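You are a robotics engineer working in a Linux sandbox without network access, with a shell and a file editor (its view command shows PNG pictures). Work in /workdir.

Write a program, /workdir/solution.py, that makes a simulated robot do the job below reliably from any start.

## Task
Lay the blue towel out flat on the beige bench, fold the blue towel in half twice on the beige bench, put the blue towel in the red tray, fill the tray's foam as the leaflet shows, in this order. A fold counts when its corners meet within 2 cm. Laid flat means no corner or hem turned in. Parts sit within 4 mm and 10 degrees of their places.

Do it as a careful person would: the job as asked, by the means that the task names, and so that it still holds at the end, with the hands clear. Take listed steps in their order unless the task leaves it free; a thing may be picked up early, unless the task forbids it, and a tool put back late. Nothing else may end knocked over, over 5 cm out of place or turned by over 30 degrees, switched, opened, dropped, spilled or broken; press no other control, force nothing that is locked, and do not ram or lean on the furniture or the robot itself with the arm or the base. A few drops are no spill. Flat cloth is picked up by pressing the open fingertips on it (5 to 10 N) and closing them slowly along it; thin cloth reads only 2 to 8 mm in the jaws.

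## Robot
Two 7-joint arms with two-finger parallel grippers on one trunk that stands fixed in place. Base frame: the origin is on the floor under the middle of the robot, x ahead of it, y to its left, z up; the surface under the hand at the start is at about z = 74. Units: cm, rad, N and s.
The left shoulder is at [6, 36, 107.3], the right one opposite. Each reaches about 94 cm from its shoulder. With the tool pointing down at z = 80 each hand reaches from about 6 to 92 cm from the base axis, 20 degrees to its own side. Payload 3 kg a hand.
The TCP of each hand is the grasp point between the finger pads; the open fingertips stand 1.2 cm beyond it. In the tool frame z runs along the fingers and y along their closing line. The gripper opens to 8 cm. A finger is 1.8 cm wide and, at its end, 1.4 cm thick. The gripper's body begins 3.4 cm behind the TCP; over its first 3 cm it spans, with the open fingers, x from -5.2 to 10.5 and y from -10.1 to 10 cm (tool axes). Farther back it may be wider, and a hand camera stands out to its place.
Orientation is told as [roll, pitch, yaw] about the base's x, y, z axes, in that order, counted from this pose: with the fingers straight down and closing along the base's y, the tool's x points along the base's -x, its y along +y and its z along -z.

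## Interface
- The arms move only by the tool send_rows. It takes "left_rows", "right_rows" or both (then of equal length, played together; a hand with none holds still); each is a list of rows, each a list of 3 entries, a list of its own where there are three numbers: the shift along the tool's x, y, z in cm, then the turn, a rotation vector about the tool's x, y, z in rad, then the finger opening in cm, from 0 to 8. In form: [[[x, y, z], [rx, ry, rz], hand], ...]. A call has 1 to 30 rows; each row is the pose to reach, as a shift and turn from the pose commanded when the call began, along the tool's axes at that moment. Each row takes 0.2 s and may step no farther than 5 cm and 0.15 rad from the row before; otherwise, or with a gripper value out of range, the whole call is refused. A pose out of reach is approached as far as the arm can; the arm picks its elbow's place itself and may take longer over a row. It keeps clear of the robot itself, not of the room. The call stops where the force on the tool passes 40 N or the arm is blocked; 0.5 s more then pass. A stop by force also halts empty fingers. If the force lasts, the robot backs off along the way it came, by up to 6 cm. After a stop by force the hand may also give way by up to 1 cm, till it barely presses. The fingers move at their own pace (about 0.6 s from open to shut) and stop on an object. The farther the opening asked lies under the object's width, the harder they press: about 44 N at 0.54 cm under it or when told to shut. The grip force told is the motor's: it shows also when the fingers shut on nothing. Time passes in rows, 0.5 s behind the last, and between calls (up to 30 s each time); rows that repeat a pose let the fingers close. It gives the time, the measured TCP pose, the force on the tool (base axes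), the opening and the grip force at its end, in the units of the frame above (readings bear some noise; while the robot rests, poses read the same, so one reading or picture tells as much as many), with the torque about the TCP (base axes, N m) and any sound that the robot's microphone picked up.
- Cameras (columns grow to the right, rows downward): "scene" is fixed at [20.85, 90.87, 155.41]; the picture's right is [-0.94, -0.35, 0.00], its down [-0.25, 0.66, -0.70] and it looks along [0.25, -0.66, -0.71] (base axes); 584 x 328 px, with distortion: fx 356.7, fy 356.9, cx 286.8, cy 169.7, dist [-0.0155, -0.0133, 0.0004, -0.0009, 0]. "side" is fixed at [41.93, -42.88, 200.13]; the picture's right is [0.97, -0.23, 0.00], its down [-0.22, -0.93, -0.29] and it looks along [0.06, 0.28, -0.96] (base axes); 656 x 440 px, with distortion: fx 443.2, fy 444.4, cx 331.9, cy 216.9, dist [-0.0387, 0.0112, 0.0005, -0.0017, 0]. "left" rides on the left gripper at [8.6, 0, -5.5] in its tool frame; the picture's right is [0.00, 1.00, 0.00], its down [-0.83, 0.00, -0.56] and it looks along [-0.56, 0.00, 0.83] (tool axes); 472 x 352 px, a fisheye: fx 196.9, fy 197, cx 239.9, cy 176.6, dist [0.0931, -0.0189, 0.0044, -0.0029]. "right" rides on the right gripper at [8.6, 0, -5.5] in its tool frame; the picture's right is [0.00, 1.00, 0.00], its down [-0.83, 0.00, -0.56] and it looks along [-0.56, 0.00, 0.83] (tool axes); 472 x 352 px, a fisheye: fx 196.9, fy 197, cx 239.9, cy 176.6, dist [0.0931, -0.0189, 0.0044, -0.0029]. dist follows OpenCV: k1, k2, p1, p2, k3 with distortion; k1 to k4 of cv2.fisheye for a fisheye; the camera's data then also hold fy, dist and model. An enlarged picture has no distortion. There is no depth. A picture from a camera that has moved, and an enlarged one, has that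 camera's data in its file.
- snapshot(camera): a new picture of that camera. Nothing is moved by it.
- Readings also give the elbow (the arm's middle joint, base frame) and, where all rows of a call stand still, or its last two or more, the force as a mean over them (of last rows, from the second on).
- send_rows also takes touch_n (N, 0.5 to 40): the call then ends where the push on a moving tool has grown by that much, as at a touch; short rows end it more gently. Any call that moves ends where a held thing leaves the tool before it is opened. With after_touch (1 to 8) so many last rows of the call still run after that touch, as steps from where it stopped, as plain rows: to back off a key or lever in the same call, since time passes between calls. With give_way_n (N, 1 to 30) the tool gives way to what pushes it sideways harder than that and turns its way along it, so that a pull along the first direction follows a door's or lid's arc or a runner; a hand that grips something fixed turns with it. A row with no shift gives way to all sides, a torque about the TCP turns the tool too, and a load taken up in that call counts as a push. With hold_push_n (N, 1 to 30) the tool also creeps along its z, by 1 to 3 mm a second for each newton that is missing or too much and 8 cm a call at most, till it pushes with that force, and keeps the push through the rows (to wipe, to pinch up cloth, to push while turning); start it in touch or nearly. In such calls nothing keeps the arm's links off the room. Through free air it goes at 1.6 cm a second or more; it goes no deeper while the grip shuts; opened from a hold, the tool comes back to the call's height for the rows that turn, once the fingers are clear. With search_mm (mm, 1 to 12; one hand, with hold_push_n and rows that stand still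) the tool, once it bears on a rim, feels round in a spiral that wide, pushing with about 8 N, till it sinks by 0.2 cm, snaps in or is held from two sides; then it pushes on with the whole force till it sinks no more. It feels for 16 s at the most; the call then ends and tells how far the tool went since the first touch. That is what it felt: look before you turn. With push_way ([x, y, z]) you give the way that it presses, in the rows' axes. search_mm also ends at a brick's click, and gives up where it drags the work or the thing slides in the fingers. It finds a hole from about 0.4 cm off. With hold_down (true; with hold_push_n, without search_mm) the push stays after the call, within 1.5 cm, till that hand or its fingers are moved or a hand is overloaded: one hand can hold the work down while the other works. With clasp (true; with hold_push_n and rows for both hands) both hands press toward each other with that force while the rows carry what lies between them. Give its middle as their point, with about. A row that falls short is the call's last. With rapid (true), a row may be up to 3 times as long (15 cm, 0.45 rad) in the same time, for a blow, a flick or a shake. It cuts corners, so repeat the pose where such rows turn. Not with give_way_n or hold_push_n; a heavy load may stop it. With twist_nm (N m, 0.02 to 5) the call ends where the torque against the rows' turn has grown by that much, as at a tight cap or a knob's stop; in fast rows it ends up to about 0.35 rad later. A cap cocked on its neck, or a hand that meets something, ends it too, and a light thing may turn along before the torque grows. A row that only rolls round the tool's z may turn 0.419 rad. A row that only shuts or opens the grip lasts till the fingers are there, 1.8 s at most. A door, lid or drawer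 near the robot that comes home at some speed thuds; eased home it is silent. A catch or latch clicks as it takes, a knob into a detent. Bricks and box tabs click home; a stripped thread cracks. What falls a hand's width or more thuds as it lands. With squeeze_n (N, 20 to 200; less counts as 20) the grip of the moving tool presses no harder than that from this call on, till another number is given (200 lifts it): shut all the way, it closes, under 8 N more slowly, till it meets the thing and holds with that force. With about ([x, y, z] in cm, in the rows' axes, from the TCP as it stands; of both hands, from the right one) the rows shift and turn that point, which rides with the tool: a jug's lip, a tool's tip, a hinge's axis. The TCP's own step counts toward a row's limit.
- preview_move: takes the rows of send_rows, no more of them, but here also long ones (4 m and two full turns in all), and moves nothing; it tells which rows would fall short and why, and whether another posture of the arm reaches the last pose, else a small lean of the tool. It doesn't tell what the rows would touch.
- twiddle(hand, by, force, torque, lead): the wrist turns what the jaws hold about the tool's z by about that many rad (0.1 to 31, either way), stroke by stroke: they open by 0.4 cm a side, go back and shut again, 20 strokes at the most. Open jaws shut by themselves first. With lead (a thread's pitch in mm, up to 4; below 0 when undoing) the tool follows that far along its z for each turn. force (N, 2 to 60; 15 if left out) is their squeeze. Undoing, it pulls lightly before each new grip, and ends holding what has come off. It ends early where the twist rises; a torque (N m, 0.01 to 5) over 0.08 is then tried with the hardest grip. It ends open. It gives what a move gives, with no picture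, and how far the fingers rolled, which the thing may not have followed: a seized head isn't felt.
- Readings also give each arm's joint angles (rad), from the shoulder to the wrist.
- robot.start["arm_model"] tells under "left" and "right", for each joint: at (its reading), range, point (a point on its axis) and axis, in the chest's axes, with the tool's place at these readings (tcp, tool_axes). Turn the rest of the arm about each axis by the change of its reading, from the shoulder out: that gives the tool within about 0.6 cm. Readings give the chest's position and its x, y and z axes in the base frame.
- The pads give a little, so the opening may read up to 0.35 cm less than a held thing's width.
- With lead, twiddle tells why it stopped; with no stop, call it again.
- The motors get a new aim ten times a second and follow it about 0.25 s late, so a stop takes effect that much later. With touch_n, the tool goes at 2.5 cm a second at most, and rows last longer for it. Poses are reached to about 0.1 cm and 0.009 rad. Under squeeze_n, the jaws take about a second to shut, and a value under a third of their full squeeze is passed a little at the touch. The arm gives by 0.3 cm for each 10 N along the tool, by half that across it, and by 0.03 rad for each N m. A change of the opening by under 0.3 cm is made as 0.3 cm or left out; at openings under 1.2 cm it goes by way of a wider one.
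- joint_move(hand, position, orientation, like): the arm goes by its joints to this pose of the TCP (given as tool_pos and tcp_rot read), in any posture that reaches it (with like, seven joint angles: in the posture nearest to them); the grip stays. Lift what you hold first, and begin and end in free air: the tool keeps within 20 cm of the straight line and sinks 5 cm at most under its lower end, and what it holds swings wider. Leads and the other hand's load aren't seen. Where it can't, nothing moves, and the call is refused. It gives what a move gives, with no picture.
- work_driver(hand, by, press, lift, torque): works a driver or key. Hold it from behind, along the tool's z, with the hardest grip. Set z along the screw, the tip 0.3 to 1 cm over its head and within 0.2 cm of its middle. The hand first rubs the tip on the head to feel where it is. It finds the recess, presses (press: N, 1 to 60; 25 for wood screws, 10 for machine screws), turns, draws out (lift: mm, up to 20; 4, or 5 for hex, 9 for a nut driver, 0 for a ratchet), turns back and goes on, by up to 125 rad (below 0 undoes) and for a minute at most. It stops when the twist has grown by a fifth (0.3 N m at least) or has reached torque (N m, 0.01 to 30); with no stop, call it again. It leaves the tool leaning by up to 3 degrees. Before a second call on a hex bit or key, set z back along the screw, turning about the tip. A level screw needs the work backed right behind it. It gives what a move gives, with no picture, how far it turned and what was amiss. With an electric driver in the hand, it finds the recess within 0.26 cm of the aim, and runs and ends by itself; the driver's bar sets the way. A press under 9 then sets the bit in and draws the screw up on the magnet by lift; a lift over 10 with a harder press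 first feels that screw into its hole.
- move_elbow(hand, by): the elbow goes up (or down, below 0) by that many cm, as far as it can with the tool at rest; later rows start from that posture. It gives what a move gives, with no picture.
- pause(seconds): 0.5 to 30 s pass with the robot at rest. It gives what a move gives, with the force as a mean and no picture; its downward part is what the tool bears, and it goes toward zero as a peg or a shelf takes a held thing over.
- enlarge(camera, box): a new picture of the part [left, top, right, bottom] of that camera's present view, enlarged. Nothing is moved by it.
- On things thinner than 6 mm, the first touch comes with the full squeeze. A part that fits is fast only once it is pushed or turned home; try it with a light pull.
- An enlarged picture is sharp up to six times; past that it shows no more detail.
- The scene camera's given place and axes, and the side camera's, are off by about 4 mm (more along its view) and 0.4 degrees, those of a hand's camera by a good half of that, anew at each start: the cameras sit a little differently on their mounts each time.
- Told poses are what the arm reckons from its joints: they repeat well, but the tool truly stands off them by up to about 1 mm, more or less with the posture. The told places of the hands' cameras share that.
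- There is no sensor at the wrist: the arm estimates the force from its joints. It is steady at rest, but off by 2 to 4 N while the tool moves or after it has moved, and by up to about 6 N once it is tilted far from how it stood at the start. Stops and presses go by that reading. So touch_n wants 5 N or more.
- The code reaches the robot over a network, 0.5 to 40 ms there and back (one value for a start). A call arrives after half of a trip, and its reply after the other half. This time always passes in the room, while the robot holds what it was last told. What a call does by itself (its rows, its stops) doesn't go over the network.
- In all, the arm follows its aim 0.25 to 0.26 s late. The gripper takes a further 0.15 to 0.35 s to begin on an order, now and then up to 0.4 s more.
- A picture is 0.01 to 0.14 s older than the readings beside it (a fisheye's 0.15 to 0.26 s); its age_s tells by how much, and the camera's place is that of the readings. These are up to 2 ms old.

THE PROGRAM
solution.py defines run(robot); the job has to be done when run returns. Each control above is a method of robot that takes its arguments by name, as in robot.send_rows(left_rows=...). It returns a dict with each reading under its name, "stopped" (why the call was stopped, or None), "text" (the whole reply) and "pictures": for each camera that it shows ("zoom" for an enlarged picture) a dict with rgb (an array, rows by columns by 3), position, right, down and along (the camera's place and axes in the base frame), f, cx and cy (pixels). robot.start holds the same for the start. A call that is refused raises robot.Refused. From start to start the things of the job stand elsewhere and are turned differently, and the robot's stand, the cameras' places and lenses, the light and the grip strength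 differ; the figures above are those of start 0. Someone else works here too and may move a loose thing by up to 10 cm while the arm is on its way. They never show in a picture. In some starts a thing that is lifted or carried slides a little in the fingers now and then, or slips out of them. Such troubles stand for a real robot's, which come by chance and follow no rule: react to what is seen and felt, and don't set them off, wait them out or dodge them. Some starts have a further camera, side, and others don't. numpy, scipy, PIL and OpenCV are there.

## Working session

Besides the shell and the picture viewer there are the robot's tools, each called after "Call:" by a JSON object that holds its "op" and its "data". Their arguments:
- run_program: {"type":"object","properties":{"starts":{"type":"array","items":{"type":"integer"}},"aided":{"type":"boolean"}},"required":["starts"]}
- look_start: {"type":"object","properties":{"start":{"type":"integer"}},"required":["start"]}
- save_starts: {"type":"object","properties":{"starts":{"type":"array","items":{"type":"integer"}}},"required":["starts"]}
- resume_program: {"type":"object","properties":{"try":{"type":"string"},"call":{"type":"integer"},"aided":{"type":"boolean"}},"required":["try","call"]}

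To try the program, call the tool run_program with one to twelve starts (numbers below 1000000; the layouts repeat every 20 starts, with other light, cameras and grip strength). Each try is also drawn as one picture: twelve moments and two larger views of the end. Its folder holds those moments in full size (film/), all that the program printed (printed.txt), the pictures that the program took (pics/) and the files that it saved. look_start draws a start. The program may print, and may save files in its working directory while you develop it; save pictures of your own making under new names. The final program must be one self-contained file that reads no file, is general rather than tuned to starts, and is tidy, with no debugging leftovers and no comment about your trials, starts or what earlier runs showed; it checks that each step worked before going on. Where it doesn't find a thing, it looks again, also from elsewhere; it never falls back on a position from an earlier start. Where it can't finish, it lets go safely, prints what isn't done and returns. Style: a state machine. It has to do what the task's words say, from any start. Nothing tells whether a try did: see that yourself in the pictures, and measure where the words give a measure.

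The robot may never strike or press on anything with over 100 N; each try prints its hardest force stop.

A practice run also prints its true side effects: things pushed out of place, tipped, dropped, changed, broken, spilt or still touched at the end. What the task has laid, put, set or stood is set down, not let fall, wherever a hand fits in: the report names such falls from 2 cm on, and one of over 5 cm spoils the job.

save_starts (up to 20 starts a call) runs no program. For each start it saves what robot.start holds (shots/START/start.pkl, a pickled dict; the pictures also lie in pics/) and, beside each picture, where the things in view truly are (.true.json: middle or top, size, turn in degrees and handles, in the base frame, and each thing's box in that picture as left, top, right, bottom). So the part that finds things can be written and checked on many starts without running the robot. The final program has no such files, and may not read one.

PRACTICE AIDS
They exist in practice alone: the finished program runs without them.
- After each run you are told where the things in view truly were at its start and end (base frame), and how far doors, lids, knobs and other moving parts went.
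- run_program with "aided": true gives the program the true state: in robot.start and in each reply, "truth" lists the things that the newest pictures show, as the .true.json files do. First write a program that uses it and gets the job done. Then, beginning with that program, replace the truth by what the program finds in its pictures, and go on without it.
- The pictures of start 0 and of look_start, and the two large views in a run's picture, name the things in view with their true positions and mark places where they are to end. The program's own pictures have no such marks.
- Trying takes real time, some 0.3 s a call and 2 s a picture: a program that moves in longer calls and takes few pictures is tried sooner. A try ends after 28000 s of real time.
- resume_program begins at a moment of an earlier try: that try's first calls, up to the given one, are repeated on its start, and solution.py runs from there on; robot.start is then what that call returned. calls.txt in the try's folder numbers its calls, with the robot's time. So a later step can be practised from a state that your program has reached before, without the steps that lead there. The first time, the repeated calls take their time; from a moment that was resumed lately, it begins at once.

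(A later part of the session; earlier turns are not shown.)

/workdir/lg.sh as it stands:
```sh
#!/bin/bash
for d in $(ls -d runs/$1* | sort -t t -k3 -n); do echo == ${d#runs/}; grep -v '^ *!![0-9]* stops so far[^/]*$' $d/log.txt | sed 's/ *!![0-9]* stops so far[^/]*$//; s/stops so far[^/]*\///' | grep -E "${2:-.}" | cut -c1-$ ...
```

```bash
cd /workdir && for r in 070 071 072 073 074 075 076 077 078 079 080 081; do ./lg.sh $r 'variant|\[lifted\].*MEET|hung|down\]|open\]|in tray' 200 | awk '/^==/{h=$0;next} /hung/{print h; print prev; print; n=3; prev=$0; next} n>0{print; n--} {prev=$0}'; done | cut -c1-150; grep -h 'shut' runs/07*/log.txt | sed 's/.*shut/shut/' | head -50
```

```text
== 071_start202

[hung] #128 t237/734 (1.0 3.9 0.5) (-5.8 7.2 23.8) (-6.3 6.4 22.4) (2.1 5.9 0.1) 0.18 top 23.8 meet 2.3
[down] #135 t250/839 (1.9 3.6 0.1) (2.0 5.1 3.7) (2.0 4.3 2.2) (2.1 5.9 0.0) 0.21 top 4.8 MEET 2.3
[open] #137 t255/873 (1.9 3.6 0.1) (-0.0 4.2 1.1) (0.6 4.4 0.7) (2.1 5.9 0.1) 0.23 top 4.0 MEET 2.7
== 071_start202
[open] #137 t255/873 (1.9 3.6 0.1) (-0.0 4.2 1.1) (0.6 4.4 0.7) (2.1 5.9 0.1) 0.23 top 4.0 MEET 2.7
[hung] #248 t492/1855 (2.6 5.8 0.1) (1.2 5.2 1.1) (-5.9 6.6 23.2) (-6.3 6.6 21.8) 0.19 top 23.4 meet 1.4
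[down] #255 t505/1964 (4.4 5.4 0.0) (6.7 5.3 0.2) (2.9 5.8 3.1) (2.9 5.8 1.5) 0.22 top 3.2 MEET 3.8
[open] #257 t511/2002 (4.4 5.4 0.1) (6.7 5.3 0.1) (0.2 6.3 0.6) (1.5 5.8 0.6) 0.22 top 2.2 MEET 6.6
== 071_start204
[open] #257 t511/2002 (4.4 5.4 0.1) (6.7 5.3 0.1) (0.2 6.3 0.6) (1.5 5.8 0.6) 0.22 top 2.2 MEET 6.6
[hung] #127 t230/783 (-5.2 9.7 23.3) (1.3 5.6 0.1) (1.0 5.1 0.4) (-5.1 10.2 23.9) 0.17 top 23.9 MEET 8.0
[down] #134 t243/891 (1.2 9.9 3.1) (2.4 6.1 0.1) (2.9 5.7 0.3) (1.3 10.5 3.8) 0.24 top 3.8 MEET 5.1
[open] #136 t248/921 (-2.5 10.3 1.0) (2.4 6.1 0.1) (2.9 5.6 0.3) (-2.6 10.2 1.2) 0.25 top 2.6 MEET 7.2
== 071_start204
[open] #136 t248/921 (-2.5 10.3 1.0) (2.4 6.1 0.1) (2.9 5.6 0.3) (-2.6 10.2 1.2) 0.25 top 2.6 MEET 7.2
[hung] #316 t596/2369 (-5.2 9.9 23.5) (-5.1 10.1 23.9) (1.8 7.8 0.1) (0.1 8.1 0.3) 0.16 top 23.9 MEET 7.3
[down] #323 t609/2466 (2.2 8.7 3.3) (2.3 8.9 3.8) (4.9 7.8 0.1) (1.2 7.8 0.1) 0.22 top 3.8 MEET 3.7
[open] #325 t614/2499 (-1.2 8.7 1.7) (-1.0 8.0 2.1) (4.9 7.8 0.1) (1.2 7.8 0.1) 0.23 top 2.4 MEET 6.3
== 071_start207
[open] #325 t614/2499 (-1.2 8.7 1.7) (-1.0 8.0 2.1) (4.9 7.8 0.1) (1.2 7.8 0.1) 0.23 top 2.4 MEET 6.3
[hung] #144 t265/848 (-5.6 11.0 23.1) (0.6 6.8 0.2) (0.4 6.4 0.3) (-5.3 11.7 23.9) 0.17 top 23.9 MEET 7.8
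[down] #151 t278/951 (1.4 8.3 2.9) (0.8 6.8 0.0) (1.5 6.4 0.1) (1.5 9.0 3.8) 0.22 top 3.8 MEET 2.6
[open] #153 t282/981 (-1.8 8.3 1.3) (0.8 6.9 0.1) (1.2 6.4 0.1) (-1.7 8.0 1.2) 0.24 top 2.8 MEET 3.6
== 071_start217
[open] #153 t282/981 (-1.8 8.3 1.3) (0.8 6.9 0.1) (1.2 6.4 0.1) (-1.7 8.0 1.2) 0.24 top 2.8 MEET 3.6
[hung] #123 t216/745 (-5.6 4.9 23.4) (1.1 3.0 0.4) (-0.1 1.9 0.2) (-5.4 5.8 23.8) 0.17 top 23.8 MEET 7.1
[down] #130 t229/845 (1.3 2.7 2.8) (1.4 3.0 0.0) (2.2 2.2 0.1) (1.4 3.7 3.2) 0.2 top 3.5 MEET 1.7
[open] #132 t233/872 (-2.2 2.5 1.0) (0.7 3.2 0.1) (1.4 2.4 0.0) (-1.4 2.7 1.1) 0.23 top 2.6 MEET 3.6
== 071_start219
[open] #132 t233/872 (-2.2 2.5 1.0) (0.7 3.2 0.1) (1.4 2.4 0.0) (-1.4 2.7 1.1) 0.23 top 2.6 MEET 3.6
[hung] #120 t212/747 (-0.1 1.7 0.8) (-4.5 6.3 24.9) (-5.1 5.8 23.3) (1.5 3.4 0.8) 0.18 top 24.9 MEET 7.0
[down] #127 t225/855 (0.8 2.0 1.3) (1.5 6.3 4.9) (1.4 5.9 3.1) (1.5 3.4 0.1) 0.23 top 4.9 MEET 4.4
[open] #129 t231/893 (0.7 2.1 2.1) (-2.6 6.3 2.9) (-2.2 6.4 0.9) (1.5 3.4 0.1) 0.25 top 2.9 MEET 5.3
== 071_start219
[open] #129 t231/893 (0.7 2.1 2.1) (-2.6 6.3 2.9) (-2.2 6.4 0.9) (1.5 3.4 0.1) 0.25 top 2.9 MEET 5.3
[hung] #275 t528/2080 (-5.3 5.8 23.0) (-4.8 6.0 24.2) (-0.6 3.6 1.5) (1.2 4.8 0.5) 0.16 top 24.2 MEET 6.6
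[down] #282 t541/2177 (3.0 4.3 2.4) (3.2 4.4 3.9) (4.0 3.4 0.3) (2.9 4.5 0.1) 0.22 top 3.9 MEET 1.6
[open] #284 t546/2215 (0.2 5.1 0.9) (-0.1 4.5 1.9) (3.9 3.4 0.1) (2.8 4.5 0.1) 0.23 top 2.9 MEET 4.1
== 072_start202

[hung] #134 t260/800 (-2.9 2.5 -4.8) (-4.8 7.4 28.0) (-4.9 6.9 27.3) (-4.2 4.5 -5.7) 0.06 top 28.0 MEET 5.3
[down] #141 t273/892 (-2.8 1.3 -1.7) (0.7 7.6 3.7) (0.6 7.0 3.0) (-2.9 2.0 -1.1) 0.28 top 3.7 MEET 7.2
[open] #143 t278/919 (-2.6 1.2 -1.7) (-2.3 8.1 1.0) (-2.8 7.3 0.1) (-2.8 2.0 -1.2) 0.28 top 2.4 MEET 6.9
== 072_start207
[open] #143 t278/919 (-2.6 1.2 -1.7) (-2.3 8.1 1.0) (-2.8 7.3 0.1) (-2.8 2.0 -1.2) 0.28 top 2.4 MEET 6.9
[hung] #170 t326/909 (-4.6 10.8 27.0) (-6.5 9.8 -6.0) (-4.3 6.9 -4.2) (-4.4 11.7 28.0) 0.05 top 28.0 MEET 4.8
[down] #177 t339/998 (1.0 10.9 2.8) (-4.3 9.2 0.1) (-3.6 6.3 0.0) (1.1 11.9 3.7) 0.3 top 3.7 MEET 7.3
[open] #179 t344/1028 (-2.2 11.0 0.2) (-3.5 9.1 -1.8) (-3.2 6.3 -1.4) (-2.6 11.2 0.3) 0.29 top 2.4 MEET 4.9
== 072_start217
[open] #179 t344/1028 (-2.2 11.0 0.2) (-3.5 9.1 -1.8) (-3.2 6.3 -1.4) (-2.6 11.2 0.3) 0.29 top 2.4 MEET 4.9
[hung] #124 t228/731 (-4.7 5.1 27.2) (-5.4 4.7 -6.3) (-6.4 2.0 -4.8) (-4.5 5.7 28.0) 0.06 top 28.0 MEET 4.2
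[down] #131 t241/825 (1.3 2.4 2.9) (-4.1 1.4 -0.3) (-3.4 -0.2 0.0) (1.4 3.0 3.6) 0.26 top 3.6 MEET 5.8
[open] #133 t246/856 (-1.5 1.6 0.7) (-3.9 1.3 -0.8) (-3.4 -0.2 -0.3) (-1.6 1.3 1.1) 0.27 top 2.1 MEET 2.6
== 074_start229
[lifted] #140 t251/870 (25.5 0.8 0.6) (29.6 2.5 0.1) (28.8 0.9 0.1) (27.9 1.2 2.0) 0.21 top 4.8 MEET 4.4
[hung] #148 t261/953 (30.3 -20.1 5.3) (26.1 -18.7 1.7) (27.8 -11.8 0.5) (30.8 -10.4 1.3) 0.1 top 20.3 meet 4.4
[down] #151 t268/1003 (25.8 -19.6 0.6) (25.2 -14.7 1.0) (27.9 -12.0 0.5) (28.5 -9.6 3.4) 0.23 top 4.4 meet 3.8
[open] #153 t271/1034 (24.6 -19.4 0.5) (24.1 -13.6 1.1) (26.8 -11.7 0.5) (27.6 -9.3 3.4) 0.26 top 4.0 meet 3.3
[down] #131 t250/793 (25.6 -1.1 3.2) (28.2 -2.3 0.1) (27.9 -2.4 0.7) (25.9 -0.5 3.9) 0.26 top 3.9 MEET 2.9
== 074_start241
[lifted] #163 t301/985 (26.0 -3.2 0.8) (29.0 -2.5 0.1) (28.8 -2.8 0.2) (29.4 -3.1 0.9) 0.21 top 4.7 MEET 3.4
[hung] #170 t310/1057 (31.5 -26.7 6.6) (27.9 -25.2 3.2) (28.7 -25.4 3.1) (30.4 -25.4 3.2) 0.07 top 20.3 MEET 4.0
[down] #173 t316/1110 (25.7 -26.5 1.1) (27.0 -25.5 0.5) (27.9 -25.3 0.5) (28.0 -25.1 1.1) 0.25 top 3.3 MEET 2.8
[open] #175 t321/1144 (25.4 -26.6 1.1) (26.7 -25.5 0.5) (27.7 -25.4 0.5) (27.9 -25.2 1.1) 0.28 top 2.8 MEET 2.9
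[down] #145 t258/769 (25.0 5.7 1.5) (28.3 5.0 0.1) (27.0 3.5 0.1) (24.9 5.5 3.9) 0.26 top 3.9 MEET 3.4
== 074_start247
[lifted] #175 t326/1040 (30.1 0.9 1.1) (29.5 0.9 0.1) (29.2 0.7 0.2) (30.2 0.4 1.2) 0.2 top 5.5 MEET 1.0
[hung] #181 t334/1108 (31.2 -19.8 5.2) (28.1 -20.9 3.1) (29.6 -21.9 3.5) (32.2 -20.3 3.7) 0.08 top 20.3 MEET 4.1
[down] #184 t341/1160 (26.8 -20.7 1.2) (27.8 -20.6 0.5) (27.8 -21.2 0.6) (27.6 -20.2 2.2) 0.23 top 4.2 MEET 1.2
[open] #186 t355/1234 (26.0 -21.1 1.3) (27.3 -20.8 0.5) (27.3 -21.3 0.6) (27.2 -20.3 2.2) 0.27 top 3.0 MEET 1.4
[down] #118 t220/700 (23.9 1.9 2.3) (28.2 2.6 0.1) (27.2 1.5 0.2) (24.5 3.2 3.7) 0.26 top 3.7 MEET 4.4
== 074_start250
[lifted] #149 t270/893 (25.8 -0.5 0.7) (29.3 1.4 0.1) (28.3 0.2 0.1) (27.8 -0.7 0.5) 0.21 top 5.5 MEET 4.1
[hung] #156 t279/960 (31.0 -21.7 6.0) (27.6 -18.1 0.5) (28.1 -21.8 3.5) (31.0 -22.0 4.0) 0.08 top 19.3 MEET 5.2
[down] #159 t285/1010 (25.4 -22.9 1.1) (25.9 -18.4 0.5) (27.1 -22.5 0.5) (27.3 -22.3 0.9) 0.23 top 3.8 MEET 4.5
[open] #161 t294/1076 (25.1 -22.8 1.1) (25.3 -18.5 0.5) (26.6 -22.4 0.5) (27.1 -22.2 1.0) 0.25 top 3.7 MEET 4.3
== 075_start262
[lifted] #189 t319/1050 (28.7 -2.1 0.4) (29.5 -1.5 0.5) (28.2 -1.2 0.7) (28.5 -1.7 0.2) 0.19 top 4.7 MEET 1.3
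[hung] #197 t329/1115 (24.5 -15.1 0.5) (28.9 -15.0 0.5) (30.2 -24.6 4.3) (28.9 -24.0 2.5) 0.11 top 19.9 meet 4.3
[down] #200 t335/1157 (23.0 -11.7 0.6) (29.5 -15.7 0.5) (27.5 -24.3 0.7) (25.9 -24.0 0.5) 0.24 top 4.7 meet 7.5
[open] #202 t338/1179 (22.7 -11.8 0.6) (29.0 -16.0 0.5) (27.0 -24.4 0.7) (25.4 -24.1 0.5) 0.26 top 4.7 meet 7.7
   in tray [[8.4, 5.6, 0.6], [15.1, 1.8, 0.5], [13.5, -6.7, 0.7], [11.9, -6.5, 0.5]]
== 075_start267
[lifted] #203 t343/1115 (30.8 3.3 1.8) (29.1 2.4 0.1) (29.0 2.5 0.3) (31.0 2.5 1.6) 0.2 top 5.3 MEET 2.0
[hung] #211 t354/1191 (32.3 -19.7 5.9) (26.3 -18.9 3.5) (27.9 -21.4 6.0) (31.6 -19.6 4.5) 0.07 top 20.2 MEET 6.1
[down] #214 t360/1238 (26.9 -20.6 3.0) (25.2 -18.3 0.5) (25.0 -22.2 0.6) (27.0 -20.3 2.7) 0.23 top 3.9 MEET 3.9
[open] #216 t364/1266 (26.5 -20.7 2.9) (25.0 -18.3 0.5) (24.8 -22.2 0.6) (26.8 -20.3 2.7) 0.25 top 2.9 MEET 3.9
   in tray [[13.0, -8.3, 2.9], [11.5, -5.9, 0.5], [11.3, -9.8, 0.6], [13.2, -7.9, 2.6]]
== 075_start270
[lifted] #168 t281/990 (28.3 1.7 1.4) (28.5 1.9 0.1) (28.8 1.9 0.2) (28.5 1.3 1.4) 0.21 top 5.0 MEET 0.7
[hung] #176 t291/1056 (29.0 -22.2 4.6) (27.1 -20.2 2.7) (23.6 -9.6 0.5) (26.4 -9.4 0.5) 0.09 top 19.8 meet 2.8
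[down] #179 t298/1097 (26.9 -21.7 1.0) (27.5 -20.4 0.5) (23.6 -9.5 0.5) (26.5 -9.4 0.5) 0.25 top 6.0 meet 2.9
[open] #181 t302/1125 (25.8 -22.0 1.1) (26.6 -20.7 0.5) (23.0 -9.8 0.5) (25.9 -9.7 0.5) 0.27 top 6.0 meet 2.9
   in tray [[13.0, -8.9, 1.1], [13.8, -7.7, 0.5], [9.7, 3.1, 0.5], [12.5, 3.3, 0.5]]
shut] #122 t230/677 (27.2 -4.1 0.5) (-1.3 8.6 2.8) (-1.1 7.8 1.2) (28.8 -2.9 0.1) 0.49 top 2.8 meet 1.9
shut] #242 t485/1789 (29.5 -2.4 0.1) (28.5 -2.7 0.5) (-1.2 7.7 1.9) (-0.8 7.5 0.4) 0.5 top 2.1 meet 1.0
shut] #120 t222/713 (-0.9 24.0 1.9) (25.8 7.4 0.1) (25.3 7.2 0.2) (-0.8 24.4 2.8) 0.5 top 2.8 meet 0.5
shut] #309 t588/2315 (-0.9 24.3 2.1) (-0.9 24.2 2.6) (25.8 7.3 0.1) (25.5 7.8 0.1) 0.49 top 2.6 meet 0.6
shut] #138 t257/788 (-0.5 13.8 2.1) (28.5 2.3 0.1) (27.9 2.0 0.2) (-0.5 14.4 3.0) 0.49 top 3.0 meet 0.6
shut] #116 t208/683 (-0.8 8.7 2.0) (28.2 -4.1 0.1) (26.9 -4.9 0.1) (-0.5 9.4 2.7) 0.49 top 2.7 meet 1.5
shut] #113 t205/681 (27.0 1.9 0.3) (-0.9 14.3 4.0) (-0.5 13.8 2.2) (28.9 2.8 0.2) 0.49 top 4.0 meet 2.1
shut] #269 t521/2031 (-0.5 13.7 1.9) (-0.8 13.8 3.5) (27.2 2.2 1.2) (28.7 2.9 0.1) 0.48 top 3.5 meet 1.7
shut] #127 t250/741 (27.9 -3.5 0.7) (-0.8 8.8 2.8) (-0.9 8.3 2.1) (28.8 -2.6 0.3) 0.5 top 2.8 meet 1.3
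shut] #164 t317/854 (-0.8 13.2 1.9) (28.5 2.3 0.1) (27.1 1.7 0.1) (-0.7 14.1 2.9) 0.48 top 2.9 meet 1.5
shut] #117 t218/667 (-0.7 8.8 2.0) (28.2 -3.9 0.1) (27.4 -4.8 0.1) (-0.7 9.2 2.9) 0.49 top 2.9 meet 1.2
shut] #128 t242/737 (-1.2 8.6 2.1) (28.2 -2.7 0.1) (28.2 -3.1 0.2) (-1.4 7.6 2.1) 0.5 top 2.3 meet 1.0
shut] #131 t250/799 (-0.9 22.6 2.3) (26.8 7.6 0.1) (26.8 7.5 0.3) (-0.9 22.4 2.4) 0.49 top 2.5 meet 0.2
shut] #145 t257/745 (-1.1 16.6 2.4) (28.4 5.2 0.1) (27.2 4.1 0.1) (-1.1 16.8 3.1) 0.5 top 3.1 meet 1.6
shut] #130 t238/715 (-0.6 13.3 1.8) (29.0 2.3 0.1) (27.4 1.3 0.1) (-0.5 14.1 2.8) 0.49 top 2.8 meet 1.8
shut] #112 t205/645 (-0.9 12.9 2.2) (28.8 2.1 0.1) (27.3 1.0 0.1) (-0.8 13.7 3.1) 0.49 top 3.1 meet 1.9
shut] #100 t186/595 (-1.0 13.3 1.9) (29.0 2.6 0.1) (27.8 1.1 0.1) (-1.0 13.3 2.5) 0.49 top 2.7 meet 1.9
shut] #138 t249/856 (25.6 0.8 0.6) (29.6 2.6 0.1) (28.8 0.9 0.1) (28.0 1.2 1.9) 0.25 top 2.7 MEET 4.4
shut] #124 t241/720 (-0.9 9.1 2.5) (28.2 -2.3 0.1) (27.7 -2.4 0.2) (-0.8 9.8 3.3) 0.49 top 3.3 meet 0.7
shut] #160 t299/968 (25.2 -3.0 0.9) (28.2 -2.3 0.1) (28.0 -2.5 0.2) (28.7 -2.9 0.8) 0.25 top 2.5 MEET 3.4
shut] #138 t248/701 (-0.4 16.9 0.6) (28.2 5.0 0.1) (26.8 3.6 0.1) (-1.2 16.8 2.9) 0.49 top 2.9 meet 2.1
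shut] #136 t265/766 (-1.2 13.1 1.8) (28.1 1.8 0.1) (27.9 1.5 0.2) (-1.6 12.3 2.2) 0.49 top 2.3 meet 0.9
shut] #172 t323/1020 (29.2 1.4 1.1) (28.8 1.4 0.1) (28.5 1.1 0.2) (29.3 0.9 1.3) 0.23 top 2.4 MEET 0.9
shut] #111 t211/635 (-1.2 12.6 1.4) (28.2 2.6 0.1) (27.1 1.5 0.1) (-1.1 14.0 2.8) 0.49 top 2.8 meet 1.6
shut] #146 t268/876 (24.8 0.2 0.7) (28.5 2.0 0.1) (27.4 0.9 0.1) (26.9 0.0 0.5) 0.24 top 2.8 MEET 4.1
shut] #126 t235/662 (27.9 -2.2 0.9) (-1.3 9.1 3.4) (-1.2 8.5 2.0) (28.2 -1.7 0.5) 0.5 top 3.4 meet 0.6
shut] #136 t246/727 (27.8 -2.2 0.9) (-1.4 9.1 3.3) (-1.4 8.5 1.8) (28.2 -1.7 0.5) 0.49 top 3.3 meet 0.6
shut] #176 t302/940 (28.0 -2.2 0.3) (28.5 -2.5 0.5) (27.2 -1.9 0.6) (28.2 -1.7 0.1) 0.25 top 2.3 MEET 1.4
shut] #186 t316/1030 (28.5 -2.2 0.4) (29.2 -1.6 0.5) (27.9 -1.3 0.7) (28.4 -1.8 0.2) 0.23 top 3.0 MEET 1.4
shut] #135 t262/796 (-0.8 22.3 2.2) (26.5 7.6 0.1) (26.0 8.1 0.3) (-0.8 22.5 3.4) 0.5 top 3.4 meet 0.6
shut] #147 t276/884 (-0.8 22.3 2.2) (26.5 7.7 0.1) (26.0 8.2 0.3) (-0.9 22.5 3.4) 0.48 top 3.4 meet 0.6
shut] #140 t260/717 (-0.7 13.5 0.5) (28.2 2.3 0.1) (28.1 2.3 0.3) (-1.2 13.3 1.6) 0.5 top 2.6 meet 0.6
shut] #150 t273/801 (-0.7 13.5 0.5) (28.1 2.7 0.1) (27.9 2.9 0.3) (-1.2 13.3 1.6) 0.49 top 2.6 meet 0.6
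shut] #191 t330/1029 (29.5 3.7 2.0) (28.1 2.7 0.1) (27.9 2.8 0.3) (29.8 2.7 1.6) 0.24 top 2.8 MEET 1.9
shut] #200 t340/1101 (29.8 3.6 1.9) (28.2 2.7 0.1) (28.0 2.8 0.3) (30.0 2.7 1.6) 0.23 top 2.6 MEET 2.0
shut] #110 t202/610 (-1.6 13.8 1.8) (27.8 2.4 0.1) (27.8 2.3 0.2) (-1.8 13.2 2.1) 0.51 top 2.3 meet 0.6
shut] #119 t212/675 (-1.5 13.9 1.8) (27.8 2.5 0.1) (27.8 2.5 0.3) (-1.8 13.3 2.1) 0.49 top 2.3 meet 0.7
shut] #155 t266/891 (27.0 2.4 2.0) (27.8 2.5 0.1) (27.9 2.5 0.2) (27.4 1.9 1.4) 0.25 top 2.2 MEET 0.9
shut] #165 t279/973 (27.8 2.1 1.4) (27.9 2.3 0.1) (28.2 2.3 0.2) (27.8 1.7 1.4) 0.24 top 2.1 MEET 0.8
shut] #10 t266/67 (27.0 2.4 2.0) (27.8 2.5 0.1) (27.9 2.5 0.2) (27.4 1.9 1.5) 0.25 top 2.1 MEET 0.9
shut] #10 t266/65 (27.0 2.4 2.0) (27.8 2.5 0.1) (27.9 2.5 0.2) (27.4 2.0 1.5) 0.25 top 2.1 MEET 0.9
shut] #10 t267/69 (27.1 2.3 1.6) (27.8 2.5 0.1) (28.0 2.5 0.2) (27.5 1.9 1.4) 0.25 top 2.2 MEET 0.9
shut] #10 t266/66 (27.0 2.5 2.1) (27.8 2.5 0.1) (27.9 2.5 0.2) (27.4 1.9 1.4) 0.25 top 2.1 MEET 0.9
```

```bash
cd /workdir && for r in runs/06[5-9]* runs/07*; do if grep -q '>> stow' $r/log.txt 2>/dev/null; then echo "== $r"; awk '/>> stow/{p=1} />> dock|>> make_room/{p=0} p' $r/log.txt | grep -E 'shut|lifted|hung|down\]|open\]|look2|inside' | sed 's/#[0-9]* t[0-9/]*//' | cut -c1-170; fi; done | head -150
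```

```text
== runs/066_start183
== runs/066_start195
== runs/069_start200
[look2]  (29.5 2.2 0.2) (27.8 2.1 1.1) (28.2 2.1 0.1) (28.2 3.6 1.0) 0.26 top 2.2 MEET 1.8
[shut]  (29.5 2.0 0.3) (27.9 2.0 1.1) (28.5 1.9 0.1) (27.8 3.1 1.0) 0.23 top 2.4 MEET 1.9
 lifted [0.57, 0.48]
[lifted]  (29.5 2.0 0.4) (28.0 2.0 1.1) (28.5 1.9 0.1) (28.0 3.0 1.0) 0.19 top 4.8 MEET 1.8
[hung]  (29.1 -19.9 2.3) (29.3 -20.3 2.6) (27.8 -20.6 2.4) (30.5 -20.1 4.7) 0.06 top 19.4 MEET 2.7
[down]  (27.3 -20.9 1.1) (27.2 -21.0 1.0) (27.2 -20.8 0.5) (26.8 -20.5 1.2) 0.21 top 3.6 MEET 0.6
[open]  (27.2 -20.9 1.1) (27.1 -21.1 1.0) (27.1 -20.8 0.5) (26.6 -20.6 1.2) 0.25 top 2.5 MEET 0.7
[look2]  (27.1 -21.0 1.1) (26.9 -21.2 1.0) (26.9 -20.9 0.5) (26.4 -20.7 1.3) 0.25 top 2.3 MEET 0.8
  inside -1.5 groove 0.0
== runs/069_start201
[look2]  (28.0 -2.0 1.2) (28.5 -2.8 0.1) (28.7 -3.1 0.2) (28.0 -2.5 1.0) 0.27 top 1.9 MEET 1.3
[shut]  (28.2 -2.7 1.0) (29.4 -3.1 0.1) (29.5 -3.4 0.2) (28.2 -3.1 0.9) 0.25 top 2.5 MEET 1.5
 lifted [0.48, 0.64]
[lifted]  (29.0 -2.9 1.0) (30.0 -3.4 0.1) (30.2 -3.7 0.2) (29.0 -3.3 0.8) 0.22 top 5.0 MEET 1.5
[hung]  (30.0 -24.3 4.3) (27.1 -24.8 1.0) (27.8 -25.1 0.7) (30.2 -24.9 4.1) 0.06 top 19.6 MEET 3.2
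[down]  (26.5 -24.8 2.7) (27.8 -25.0 0.5) (28.4 -25.2 0.7) (26.5 -25.6 2.4) 0.25 top 3.3 MEET 1.9
[open]  (26.4 -24.8 2.6) (27.7 -25.1 0.5) (28.4 -25.3 0.7) (26.4 -25.6 2.2) 0.26 top 2.9 MEET 2.1
[look2]  (26.2 -24.8 2.6) (27.6 -25.1 0.5) (28.2 -25.3 0.7) (26.2 -25.6 2.2) 0.26 top 2.9 MEET 2.1
  inside -1.8 groove 1.5
== runs/069_start202
[look2]  (28.5 -3.2 0.4) (28.8 -2.7 0.5) (28.5 -1.7 0.7) (28.2 -2.6 0.2) 0.27 top 2.2 MEET 1.5
[shut]  (28.5 -3.3 0.4) (28.5 -2.9 0.5) (26.9 -2.6 0.6) (28.2 -2.7 0.2) 0.24 top 2.5 MEET 1.8
 lifted [0.44, 0.23]
[lifted]  (28.5 -3.5 0.4) (28.5 -3.1 0.5) (27.0 -2.7 0.6) (28.2 -2.9 0.2) 0.21 top 4.8 MEET 1.8
[hung]  (22.6 -13.6 0.5) (25.5 -13.9 0.5) (29.4 -24.6 4.2) (28.0 -22.8 0.8) 0.11 top 19.3 meet 3.0
[down]  (22.1 -13.6 0.5) (27.5 -13.5 0.5) (26.0 -25.0 2.6) (25.8 -23.4 0.5) 0.22 top 6.3 meet 5.5
[open]  (21.8 -13.6 0.5) (27.5 -13.2 0.5) (25.5 -25.1 2.5) (25.4 -23.5 0.5) 0.23 top 6.2 meet 5.8
[look2]  (21.7 -13.6 0.5) (27.5 -13.2 0.5) (25.5 -25.1 2.5) (25.4 -23.5 0.5) 0.23 top 6.1 meet 5.9
  inside 0.1 groove 0.0
== runs/069_start203
[look2]  (27.8 3.5 1.2) (29.2 3.9 0.6) (28.7 3.2 0.7) (28.2 3.1 0.6) 0.27 top 1.6 MEET 1.5
[shut]  (27.5 3.1 0.9) (30.4 3.8 0.7) (29.9 3.1 0.7) (29.5 3.1 0.7) 0.25 top 2.3 MEET 2.9
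 lifted [0.32, 0.27]
[lifted]  (28.2 2.9 0.8) (30.7 3.6 0.6) (30.2 2.9 0.7) (30.0 2.9 0.7) 0.22 top 4.7 MEET 2.5
[hung]  (29.7 -17.9 4.3) (28.9 -16.4 0.7) (26.0 -12.5 0.5) (30.0 -10.7 0.5) 0.08 top 19.4 MEET 7.2
[down]  (26.0 -18.7 0.9) (26.4 -18.0 1.0) (26.0 -12.5 0.5) (29.8 -11.4 2.5) 0.24 top 3.9 meet 3.9
[open]  (25.7 -18.7 1.0) (26.0 -18.0 1.1) (25.8 -12.6 0.5) (29.5 -11.5 2.4) 0.26 top 3.6 meet 4.0
[look2]  (25.5 -18.7 1.0) (26.0 -18.0 1.1) (25.5 -12.6 0.5) (29.4 -11.5 2.4) 0.26 top 3.7 meet 4.0
  inside 0.3 groove 0.5
== runs/069_start204
[look2]  (25.0 8.6 1.1) (26.1 8.0 0.1) (25.2 7.6 0.3) (25.6 7.9 1.2) 0.27 top 2.3 MEET 1.3
[shut]  (24.8 8.1 1.0) (27.0 7.7 0.1) (26.3 7.2 0.3) (26.6 7.6 1.3) 0.25 top 2.3 MEET 2.1
 lifted [0.44, 0.24]
[lifted]  (25.0 8.0 1.0) (27.0 7.6 0.1) (26.5 7.1 0.3) (26.8 7.5 1.3) 0.21 top 4.8 MEET 2.1
[hung]  (31.8 -13.0 4.6) (28.1 -13.1 0.6) (27.2 -8.1 0.5) (30.8 -6.3 0.5) 0.08 top 19.4 MEET 7.3
[down]  (27.0 -12.8 1.0) (27.8 -12.9 0.5) (27.6 -7.9 0.5) (30.5 -5.6 2.5) 0.23 top 4.3 MEET 8.0
[open]  (27.0 -12.8 1.0) (27.8 -12.9 0.5) (27.6 -7.9 0.5) (30.5 -5.7 2.6) 0.26 top 4.4 MEET 7.9
[look2]  (27.0 -12.6 1.0) (27.6 -12.7 0.5) (27.5 -7.6 0.5) (30.3 -5.5 2.5) 0.26 top 4.4 MEET 7.9
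  inside 0.1 groove 0.0
== runs/069_start205
[look2]  (27.8 5.0 1.1) (28.8 4.8 0.1) (28.8 4.5 0.2) (27.8 4.7 0.9) 0.27 top 1.7 MEET 1.1
[shut]  (27.8 4.9 1.1) (29.2 4.7 0.1) (29.3 4.4 0.2) (27.6 4.7 1.0) 0.25 top 2.3 MEET 1.7
 lifted [0.68, 0.78]
[lifted]  (28.3 4.8 1.1) (29.8 4.6 0.1) (29.9 4.3 0.2) (28.2 4.6 0.9) 0.22 top 4.8 MEET 1.7
[hung]  (30.5 -25.0 4.5) (26.5 -24.6 0.6) (27.1 -24.6 0.5) (30.3 -25.0 4.7) 0.06 top 19.4 MEET 4.0
[down]  (25.2 -25.0 3.7) (25.4 -23.9 0.5) (26.5 -24.6 0.5) (25.1 -24.9 3.4) 0.24 top 3.9 MEET 1.4
[open]  (24.8 -25.1 3.6) (25.0 -24.0 0.5) (26.1 -24.8 0.5) (24.8 -24.9 3.3) 0.25 top 3.9 MEET 1.4
[look2]  (24.5 -25.1 3.6) (24.9 -24.0 0.5) (25.9 -24.8 0.6) (24.5 -24.9 3.3) 0.25 top 3.8 MEET 1.4
  inside -1.2 groove 0.0
== runs/069_start207
[look2]  (28.1 3.0 0.8) (28.2 1.9 0.1) (27.8 1.6 0.2) (28.3 2.0 1.4) 0.27 top 2.0 MEET 1.4
[shut]  (28.3 2.9 0.9) (29.0 1.9 0.1) (28.8 1.6 0.2) (29.5 2.4 1.3) 0.24 top 3.0 MEET 1.4
 lifted [0.36, 0.42]
[lifted]  (29.8 2.7 0.9) (30.2 1.7 0.1) (30.2 1.4 0.2) (31.0 2.3 1.4) 0.21 top 5.2 MEET 1.4
[hung]  (29.8 -18.6 4.1) (27.2 -20.6 1.4) (28.5 -21.0 1.6) (30.1 -17.2 2.2) 0.06 top 19.6 MEET 4.5
[down]  (27.0 -19.9 1.2) (27.3 -20.6 0.5) (26.4 -21.9 0.5) (28.0 -19.0 1.4) 0.24 top 3.4 MEET 3.3
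[open]  (26.8 -19.9 1.2) (27.3 -20.6 0.5) (26.4 -21.9 0.5) (28.0 -19.0 1.4) 0.26 top 3.2 MEET 3.3
[look2]  (26.8 -19.9 1.2) (27.2 -20.6 0.5) (26.3 -21.9 0.5) (27.9 -19.1 1.4) 0.26 top 3.1 MEET 3.2
  inside -0.8 groove 0.0
== runs/069_start208
[look2]  (28.5 -2.8 1.4) (28.2 -3.3 1.0) (28.2 -4.3 1.0) (26.8 -1.0 0.1) 0.27 top 1.8 MEET 3.6
[shut]  (27.0 -4.1 1.8) (28.8 -3.7 1.0) (28.7 -4.6 1.0) (27.2 -1.1 0.1) 0.24 top 2.2 MEET 3.8
 lifted [0.57, 0.44]
[lifted]  (27.7 -4.2 1.8) (29.4 -3.8 0.8) (29.2 -4.7 0.9) (27.8 -1.3 0.1) 0.21 top 4.6 MEET 3.7
[hung]  (37.4 -26.9 5.0) (36.1 -24.8 2.2) (35.5 -27.6 2.0) (33.7 -24.4 3.5) 0.07 top 19.0 MEET 4.5
[down]  (33.0 -26.8 3.7) (34.9 -24.8 2.0) (32.7 -27.0 3.6) (32.4 -24.6 0.5) 0.22 top 4.4 MEET 3.1
[open]  (33.5 -26.7 3.0) (35.2 -24.7 2.2) (34.4 -27.0 3.4) (32.4 -24.6 0.5) 0.24 top 4.2 MEET 3.1
[look2]  (33.5 -26.7 3.0) (35.2 -24.8 2.2) (34.4 -27.0 3.4) (32.2 -24.6 0.5) 0.24 top 4.2 MEET 3.2
  inside -1.3 groove 0.0
== runs/069_start209
[look2]  (26.9 3.0 1.2) (27.6 2.5 0.1) (27.8 2.1 0.2) (27.2 2.3 1.1) 0.27 top 1.7 MEET 1.2
[shut]  (26.5 2.4 1.2) (28.8 2.4 0.1) (29.0 2.1 0.2) (28.5 2.3 1.2) 0.25 top 2.5 MEET 2.4
 lifted [0.37, 0.22]
[lifted]  (26.8 2.1 1.1) (29.0 2.2 0.1) (29.2 1.9 0.2) (28.8 2.1 1.1) 0.22 top 4.9 MEET 2.4
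[hung]  (31.0 -19.9 4.6) (27.6 -18.9 0.7) (25.5 -13.9 0.8) (30.5 -11.9 0.6) 0.08 top 19.5 meet 5.3
[down]  (26.2 -20.0 0.9) (27.0 -18.7 0.5) (25.4 -13.8 0.5) (29.8 -12.9 2.8) 0.24 top 4.3 MEET 7.9
[open]  (25.8 -20.2 0.8) (26.8 -18.7 0.5) (25.1 -13.8 0.5) (29.5 -12.9 2.8) 0.25 top 4.2 meet 4.4
[look2]  (25.8 -20.0 0.8) (26.5 -18.7 0.5) (24.9 -13.8 0.5) (29.2 -12.8 2.8) 0.25 top 4.2 meet 4.4
  inside -0.0 groove 0.2
== runs/069_start210
[look2]  (27.8 3.0 1.2) (28.5 2.4 0.1) (28.8 2.2 0.2) (27.4 2.4 1.2) 0.27 top 1.6 MEET 1.3
[shut]  (27.0 2.6 0.8) (29.1 2.4 0.1) (29.5 2.2 0.2) (28.3 2.8 1.5) 0.25 top 2.1 MEET 2.5
 lifted [0.42, 0.24]
[lifted]  (27.6 2.5 0.8) (29.8 2.2 0.1) (30.0 2.1 0.2) (29.0 2.7 1.5) 0.22 top 4.7 MEET 2.4
[hung]  (31.0 -19.6 4.3) (27.8 -19.2 0.5) (26.3 -13.9 1.1) (30.8 -12.4 0.5) 0.08 top 19.3 MEET 7.4
[down]  (26.4 -20.4 2.5) (26.8 -18.5 0.5) (26.0 -13.9 0.5) (29.6 -13.6 3.3) 0.25 top 5.1 MEET 7.5
[open]  (25.8 -20.4 2.3) (26.0 -18.6 0.5) (25.4 -14.0 0.5) (29.0 -13.8 3.3) 0.26 top 4.9 MEET 7.4
[look2]  (25.8 -20.4 2.3) (26.0 -18.6 0.5) (25.4 -14.0 0.5) (29.0 -13.7 3.3) 0.26 top 4.9 MEET 7.4
  inside -0.3 groove 0.0
== runs/069_start211
[look2]  (26.1 8.7 0.9) (28.9 9.5 0.1) (26.8 7.1 0.1) (27.8 7.8 0.8) 0.28 top 2.9 MEET 3.2
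[shut]  (24.5 8.3 0.7) (29.4 9.3 0.1) (27.4 6.9 0.1) (28.2 7.6 0.8) 0.26 top 2.6 MEET 5.0
 lifted [0.28, 0.36]
[lifted]  (25.6 7.9 0.5) (30.0 9.2 0.1) (28.2 6.7 0.1) (29.2 7.5 0.6) 0.22 top 4.8 MEET 4.6
[hung]  (29.6 -18.7 6.7) (28.8 -16.0 0.8) (27.8 -19.4 2.6) (30.4 -17.2 2.9) 0.07 top 19.5 MEET 3.5
[down]  (23.9 -18.8 1.2) (27.0 -16.0 0.5) (27.4 -19.3 0.9) (27.4 -17.2 2.3) 0.24 top 3.2 MEET 4.2
[open]  (23.8 -18.8 1.2) (26.9 -16.0 0.5) (27.3 -19.3 0.9) (27.2 -17.2 2.3) 0.27 top 2.7 MEET 4.2
[look2]  (23.6 -18.6 1.2) (26.8 -15.8 0.5) (27.1 -19.1 0.9) (27.0 -17.0 2.3) 0.28 top 2.7 MEET 4.2
  inside -0.6 groove 2.0
== runs/074_start229
[look2]  (26.4 1.5 1.1) (29.0 2.6 0.1) (27.9 1.1 0.1) (27.3 1.4 2.0) 0.27 top 2.7 MEET 2.8
[(array([ 4.78, -0.23, 25.42]), 0.29), (array([-1.07,  1.94, 10.28]), 0.23)][shut]  (25.6 0.8 0.6) (29.6 2.6 0.1) (28.8 0.9 0.1) (28.0 1.2 1.9) 0.25 top 2.7 MEET 4.4
 lifted [0.29, 0.23]
[lifted]  (25.5 0.8 0.6) (29.6 2.5 0.1) (28.8 0.9 0.1) (27.9 1.2 2.0) 0.21 top 4.8 MEET 4.4
[hung]  (30.3 -20.1 5.3) (26.1 -18.7 1.7) (27.8 -11.8 0.5) (30.8 -10.4 1.3) 0.1 top 20.3 meet 4.4
[down]  (25.8 -19.6 0.6) (25.2 -14.7 1.0) (27.9 -12.0 0.5) (28.5 -9.6 3.4) 0.23 top 4.4 meet 3.8
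[open]  (24.6 -19.4 0.5) (24.1 -13.6 1.1) (26.8 -11.7 0.5) (27.6 -9.3 3.4) 0.26 top 4.0 meet 3.3
[look2]  (24.5 -19.3 0.5) (23.9 -13.4 1.1) (26.5 -11.5 0.5) (27.4 -9.2 3.4) 0.27 top 4.1 meet 3.2
  inside 1.4 groove 0.0
== runs/074_start241
[look2]  (28.5 -1.7 0.9) (28.2 -2.3 0.1) (28.0 -2.5 0.2) (28.8 -2.7 0.7) 0.27 top 2.0 MEET 1.0
[(array([-3.9 ,  5.47,  9.65]), 0.81), (array([-8.11,  4.25, 13.64]), 0.84)][shut]  (25.2 -3.0 0.9) (28.2 -2.3 0.1) (28.0 -2.5 0.2) (28.7 -2.9 0.8) 0.25 top 2.5 MEET 3.4
 lifted [0.54, 0.65]
[lifted]  (26.0 -3.2 0.8) (29.0 -2.5 0.1) (28.8 -2.8 0.2) (29.4 -3.1 0.9) 0.21 top 4.7 MEET 3.4
[hung]  (31.5 -26.7 6.6) (27.9 -25.2 3.2) (28.7 -25.4 3.1) (30.4 -25.4 3.2) 0.07 top 20.3 MEET 4.0
[down]  (25.7 -26.5 1.1) (27.0 -25.5 0.5) (27.9 -25.3 0.5) (28.0 -25.1 1.1) 0.25 top 3.3 MEET 2.8
[open]  (25.4 -26.6 1.1) (26.7 -25.5 0.5) (27.7 -25.4 0.5) (27.9 -25.2 1.1) 0.28 top 2.8 MEET 2.9
[look2]  (25.2 -26.6 1.1) (26.6 -25.6 0.5) (27.5 -25.4 0.5) (27.7 -25.3 1.1) 0.28 top 2.8 MEET 2.7
  inside -1.4 groove 0.0
== runs/074_start245
[look2]  (26.9 3.6 2.3) (28.3 5.0 0.1) (27.0 3.4 0.1) (29.0 3.0 1.6) 0.27 top 2.3 MEET 2.2
== runs/074_start247
[look2]  (29.1 2.1 0.9) (28.1 1.8 0.1) (27.8 1.5 0.2) (29.1 1.5 1.1) 0.26 top 2.1 MEET 1.4
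[(array([-5.89,  4.3 ,  8.64]), 1.08), (array([-5.73,  0.56, 10.96]), 1.26)][shut]  (29.2 1.4 1.1) (28.8 1.4 0.1) (28.5 1.1 0.2) (29.3 0.9 1.3) 0.23 top 2.4 MEET 0.9
 lifted [1.06, 0.91]
[lifted]  (30.1 0.9 1.1) (29.5 0.9 0.1) (29.2 0.7 0.2) (30.2 0.4 1.2) 0.2 top 5.5 MEET 1.0
[hung]  (31.2 -19.8 5.2) (28.1 -20.9 3.1) (29.6 -21.9 3.5) (32.2 -20.3 3.7) 0.08 top 20.3 MEET 4.1
[down]  (26.8 -20.7 1.2) (27.8 -20.6 0.5) (27.8 -21.2 0.6) (27.6 -20.2 2.2) 0.23 top 4.2 MEET 1.2
[open]  (26.0 -21.1 1.3) (27.3 -20.8 0.5) (27.3 -21.3 0.6) (27.2 -20.3 2.2) 0.27 top 3.0 MEET 1.4
[look2]  (25.8 -21.1 1.3) (27.0 -20.7 0.5) (27.1 -21.2 0.6) (27.0 -20.3 2.2) 0.26 top 2.9 MEET 1.4
  inside -1.4 groove 0.0
== runs/074_start250
[look2]  (25.5 1.1 1.1) (28.2 2.6 0.1) (27.2 1.5 0.1) (27.3 0.8 0.6) 0.27 top 1.9 MEET 3.1
[(array([-6.97,  5.69,  9.54]), 1.07), (array([-3.13, -1.45,  5.85]), 0.45)][shut]  (24.8 0.2 0.7) (28.5 2.0 0.1) (27.4 0.9 0.1) (26.9 0.0 0.5) 0.24 top 2.8 MEET 4.1
 lifted [1.03, 0.44]
[lifted]  (25.8 -0.5 0.7) (29.3 1.4 0.1) (28.3 0.2 0.1) (27.8 -0.7 0.5) 0.21 top 5.5 MEET 4.1
[hung]  (31.0 -21.7 6.0) (27.6 -18.1 0.5) (28.1 -21.8 3.5) (31.0 -22.0 4.0) 0.08 top 19.3 MEET 5.2
```

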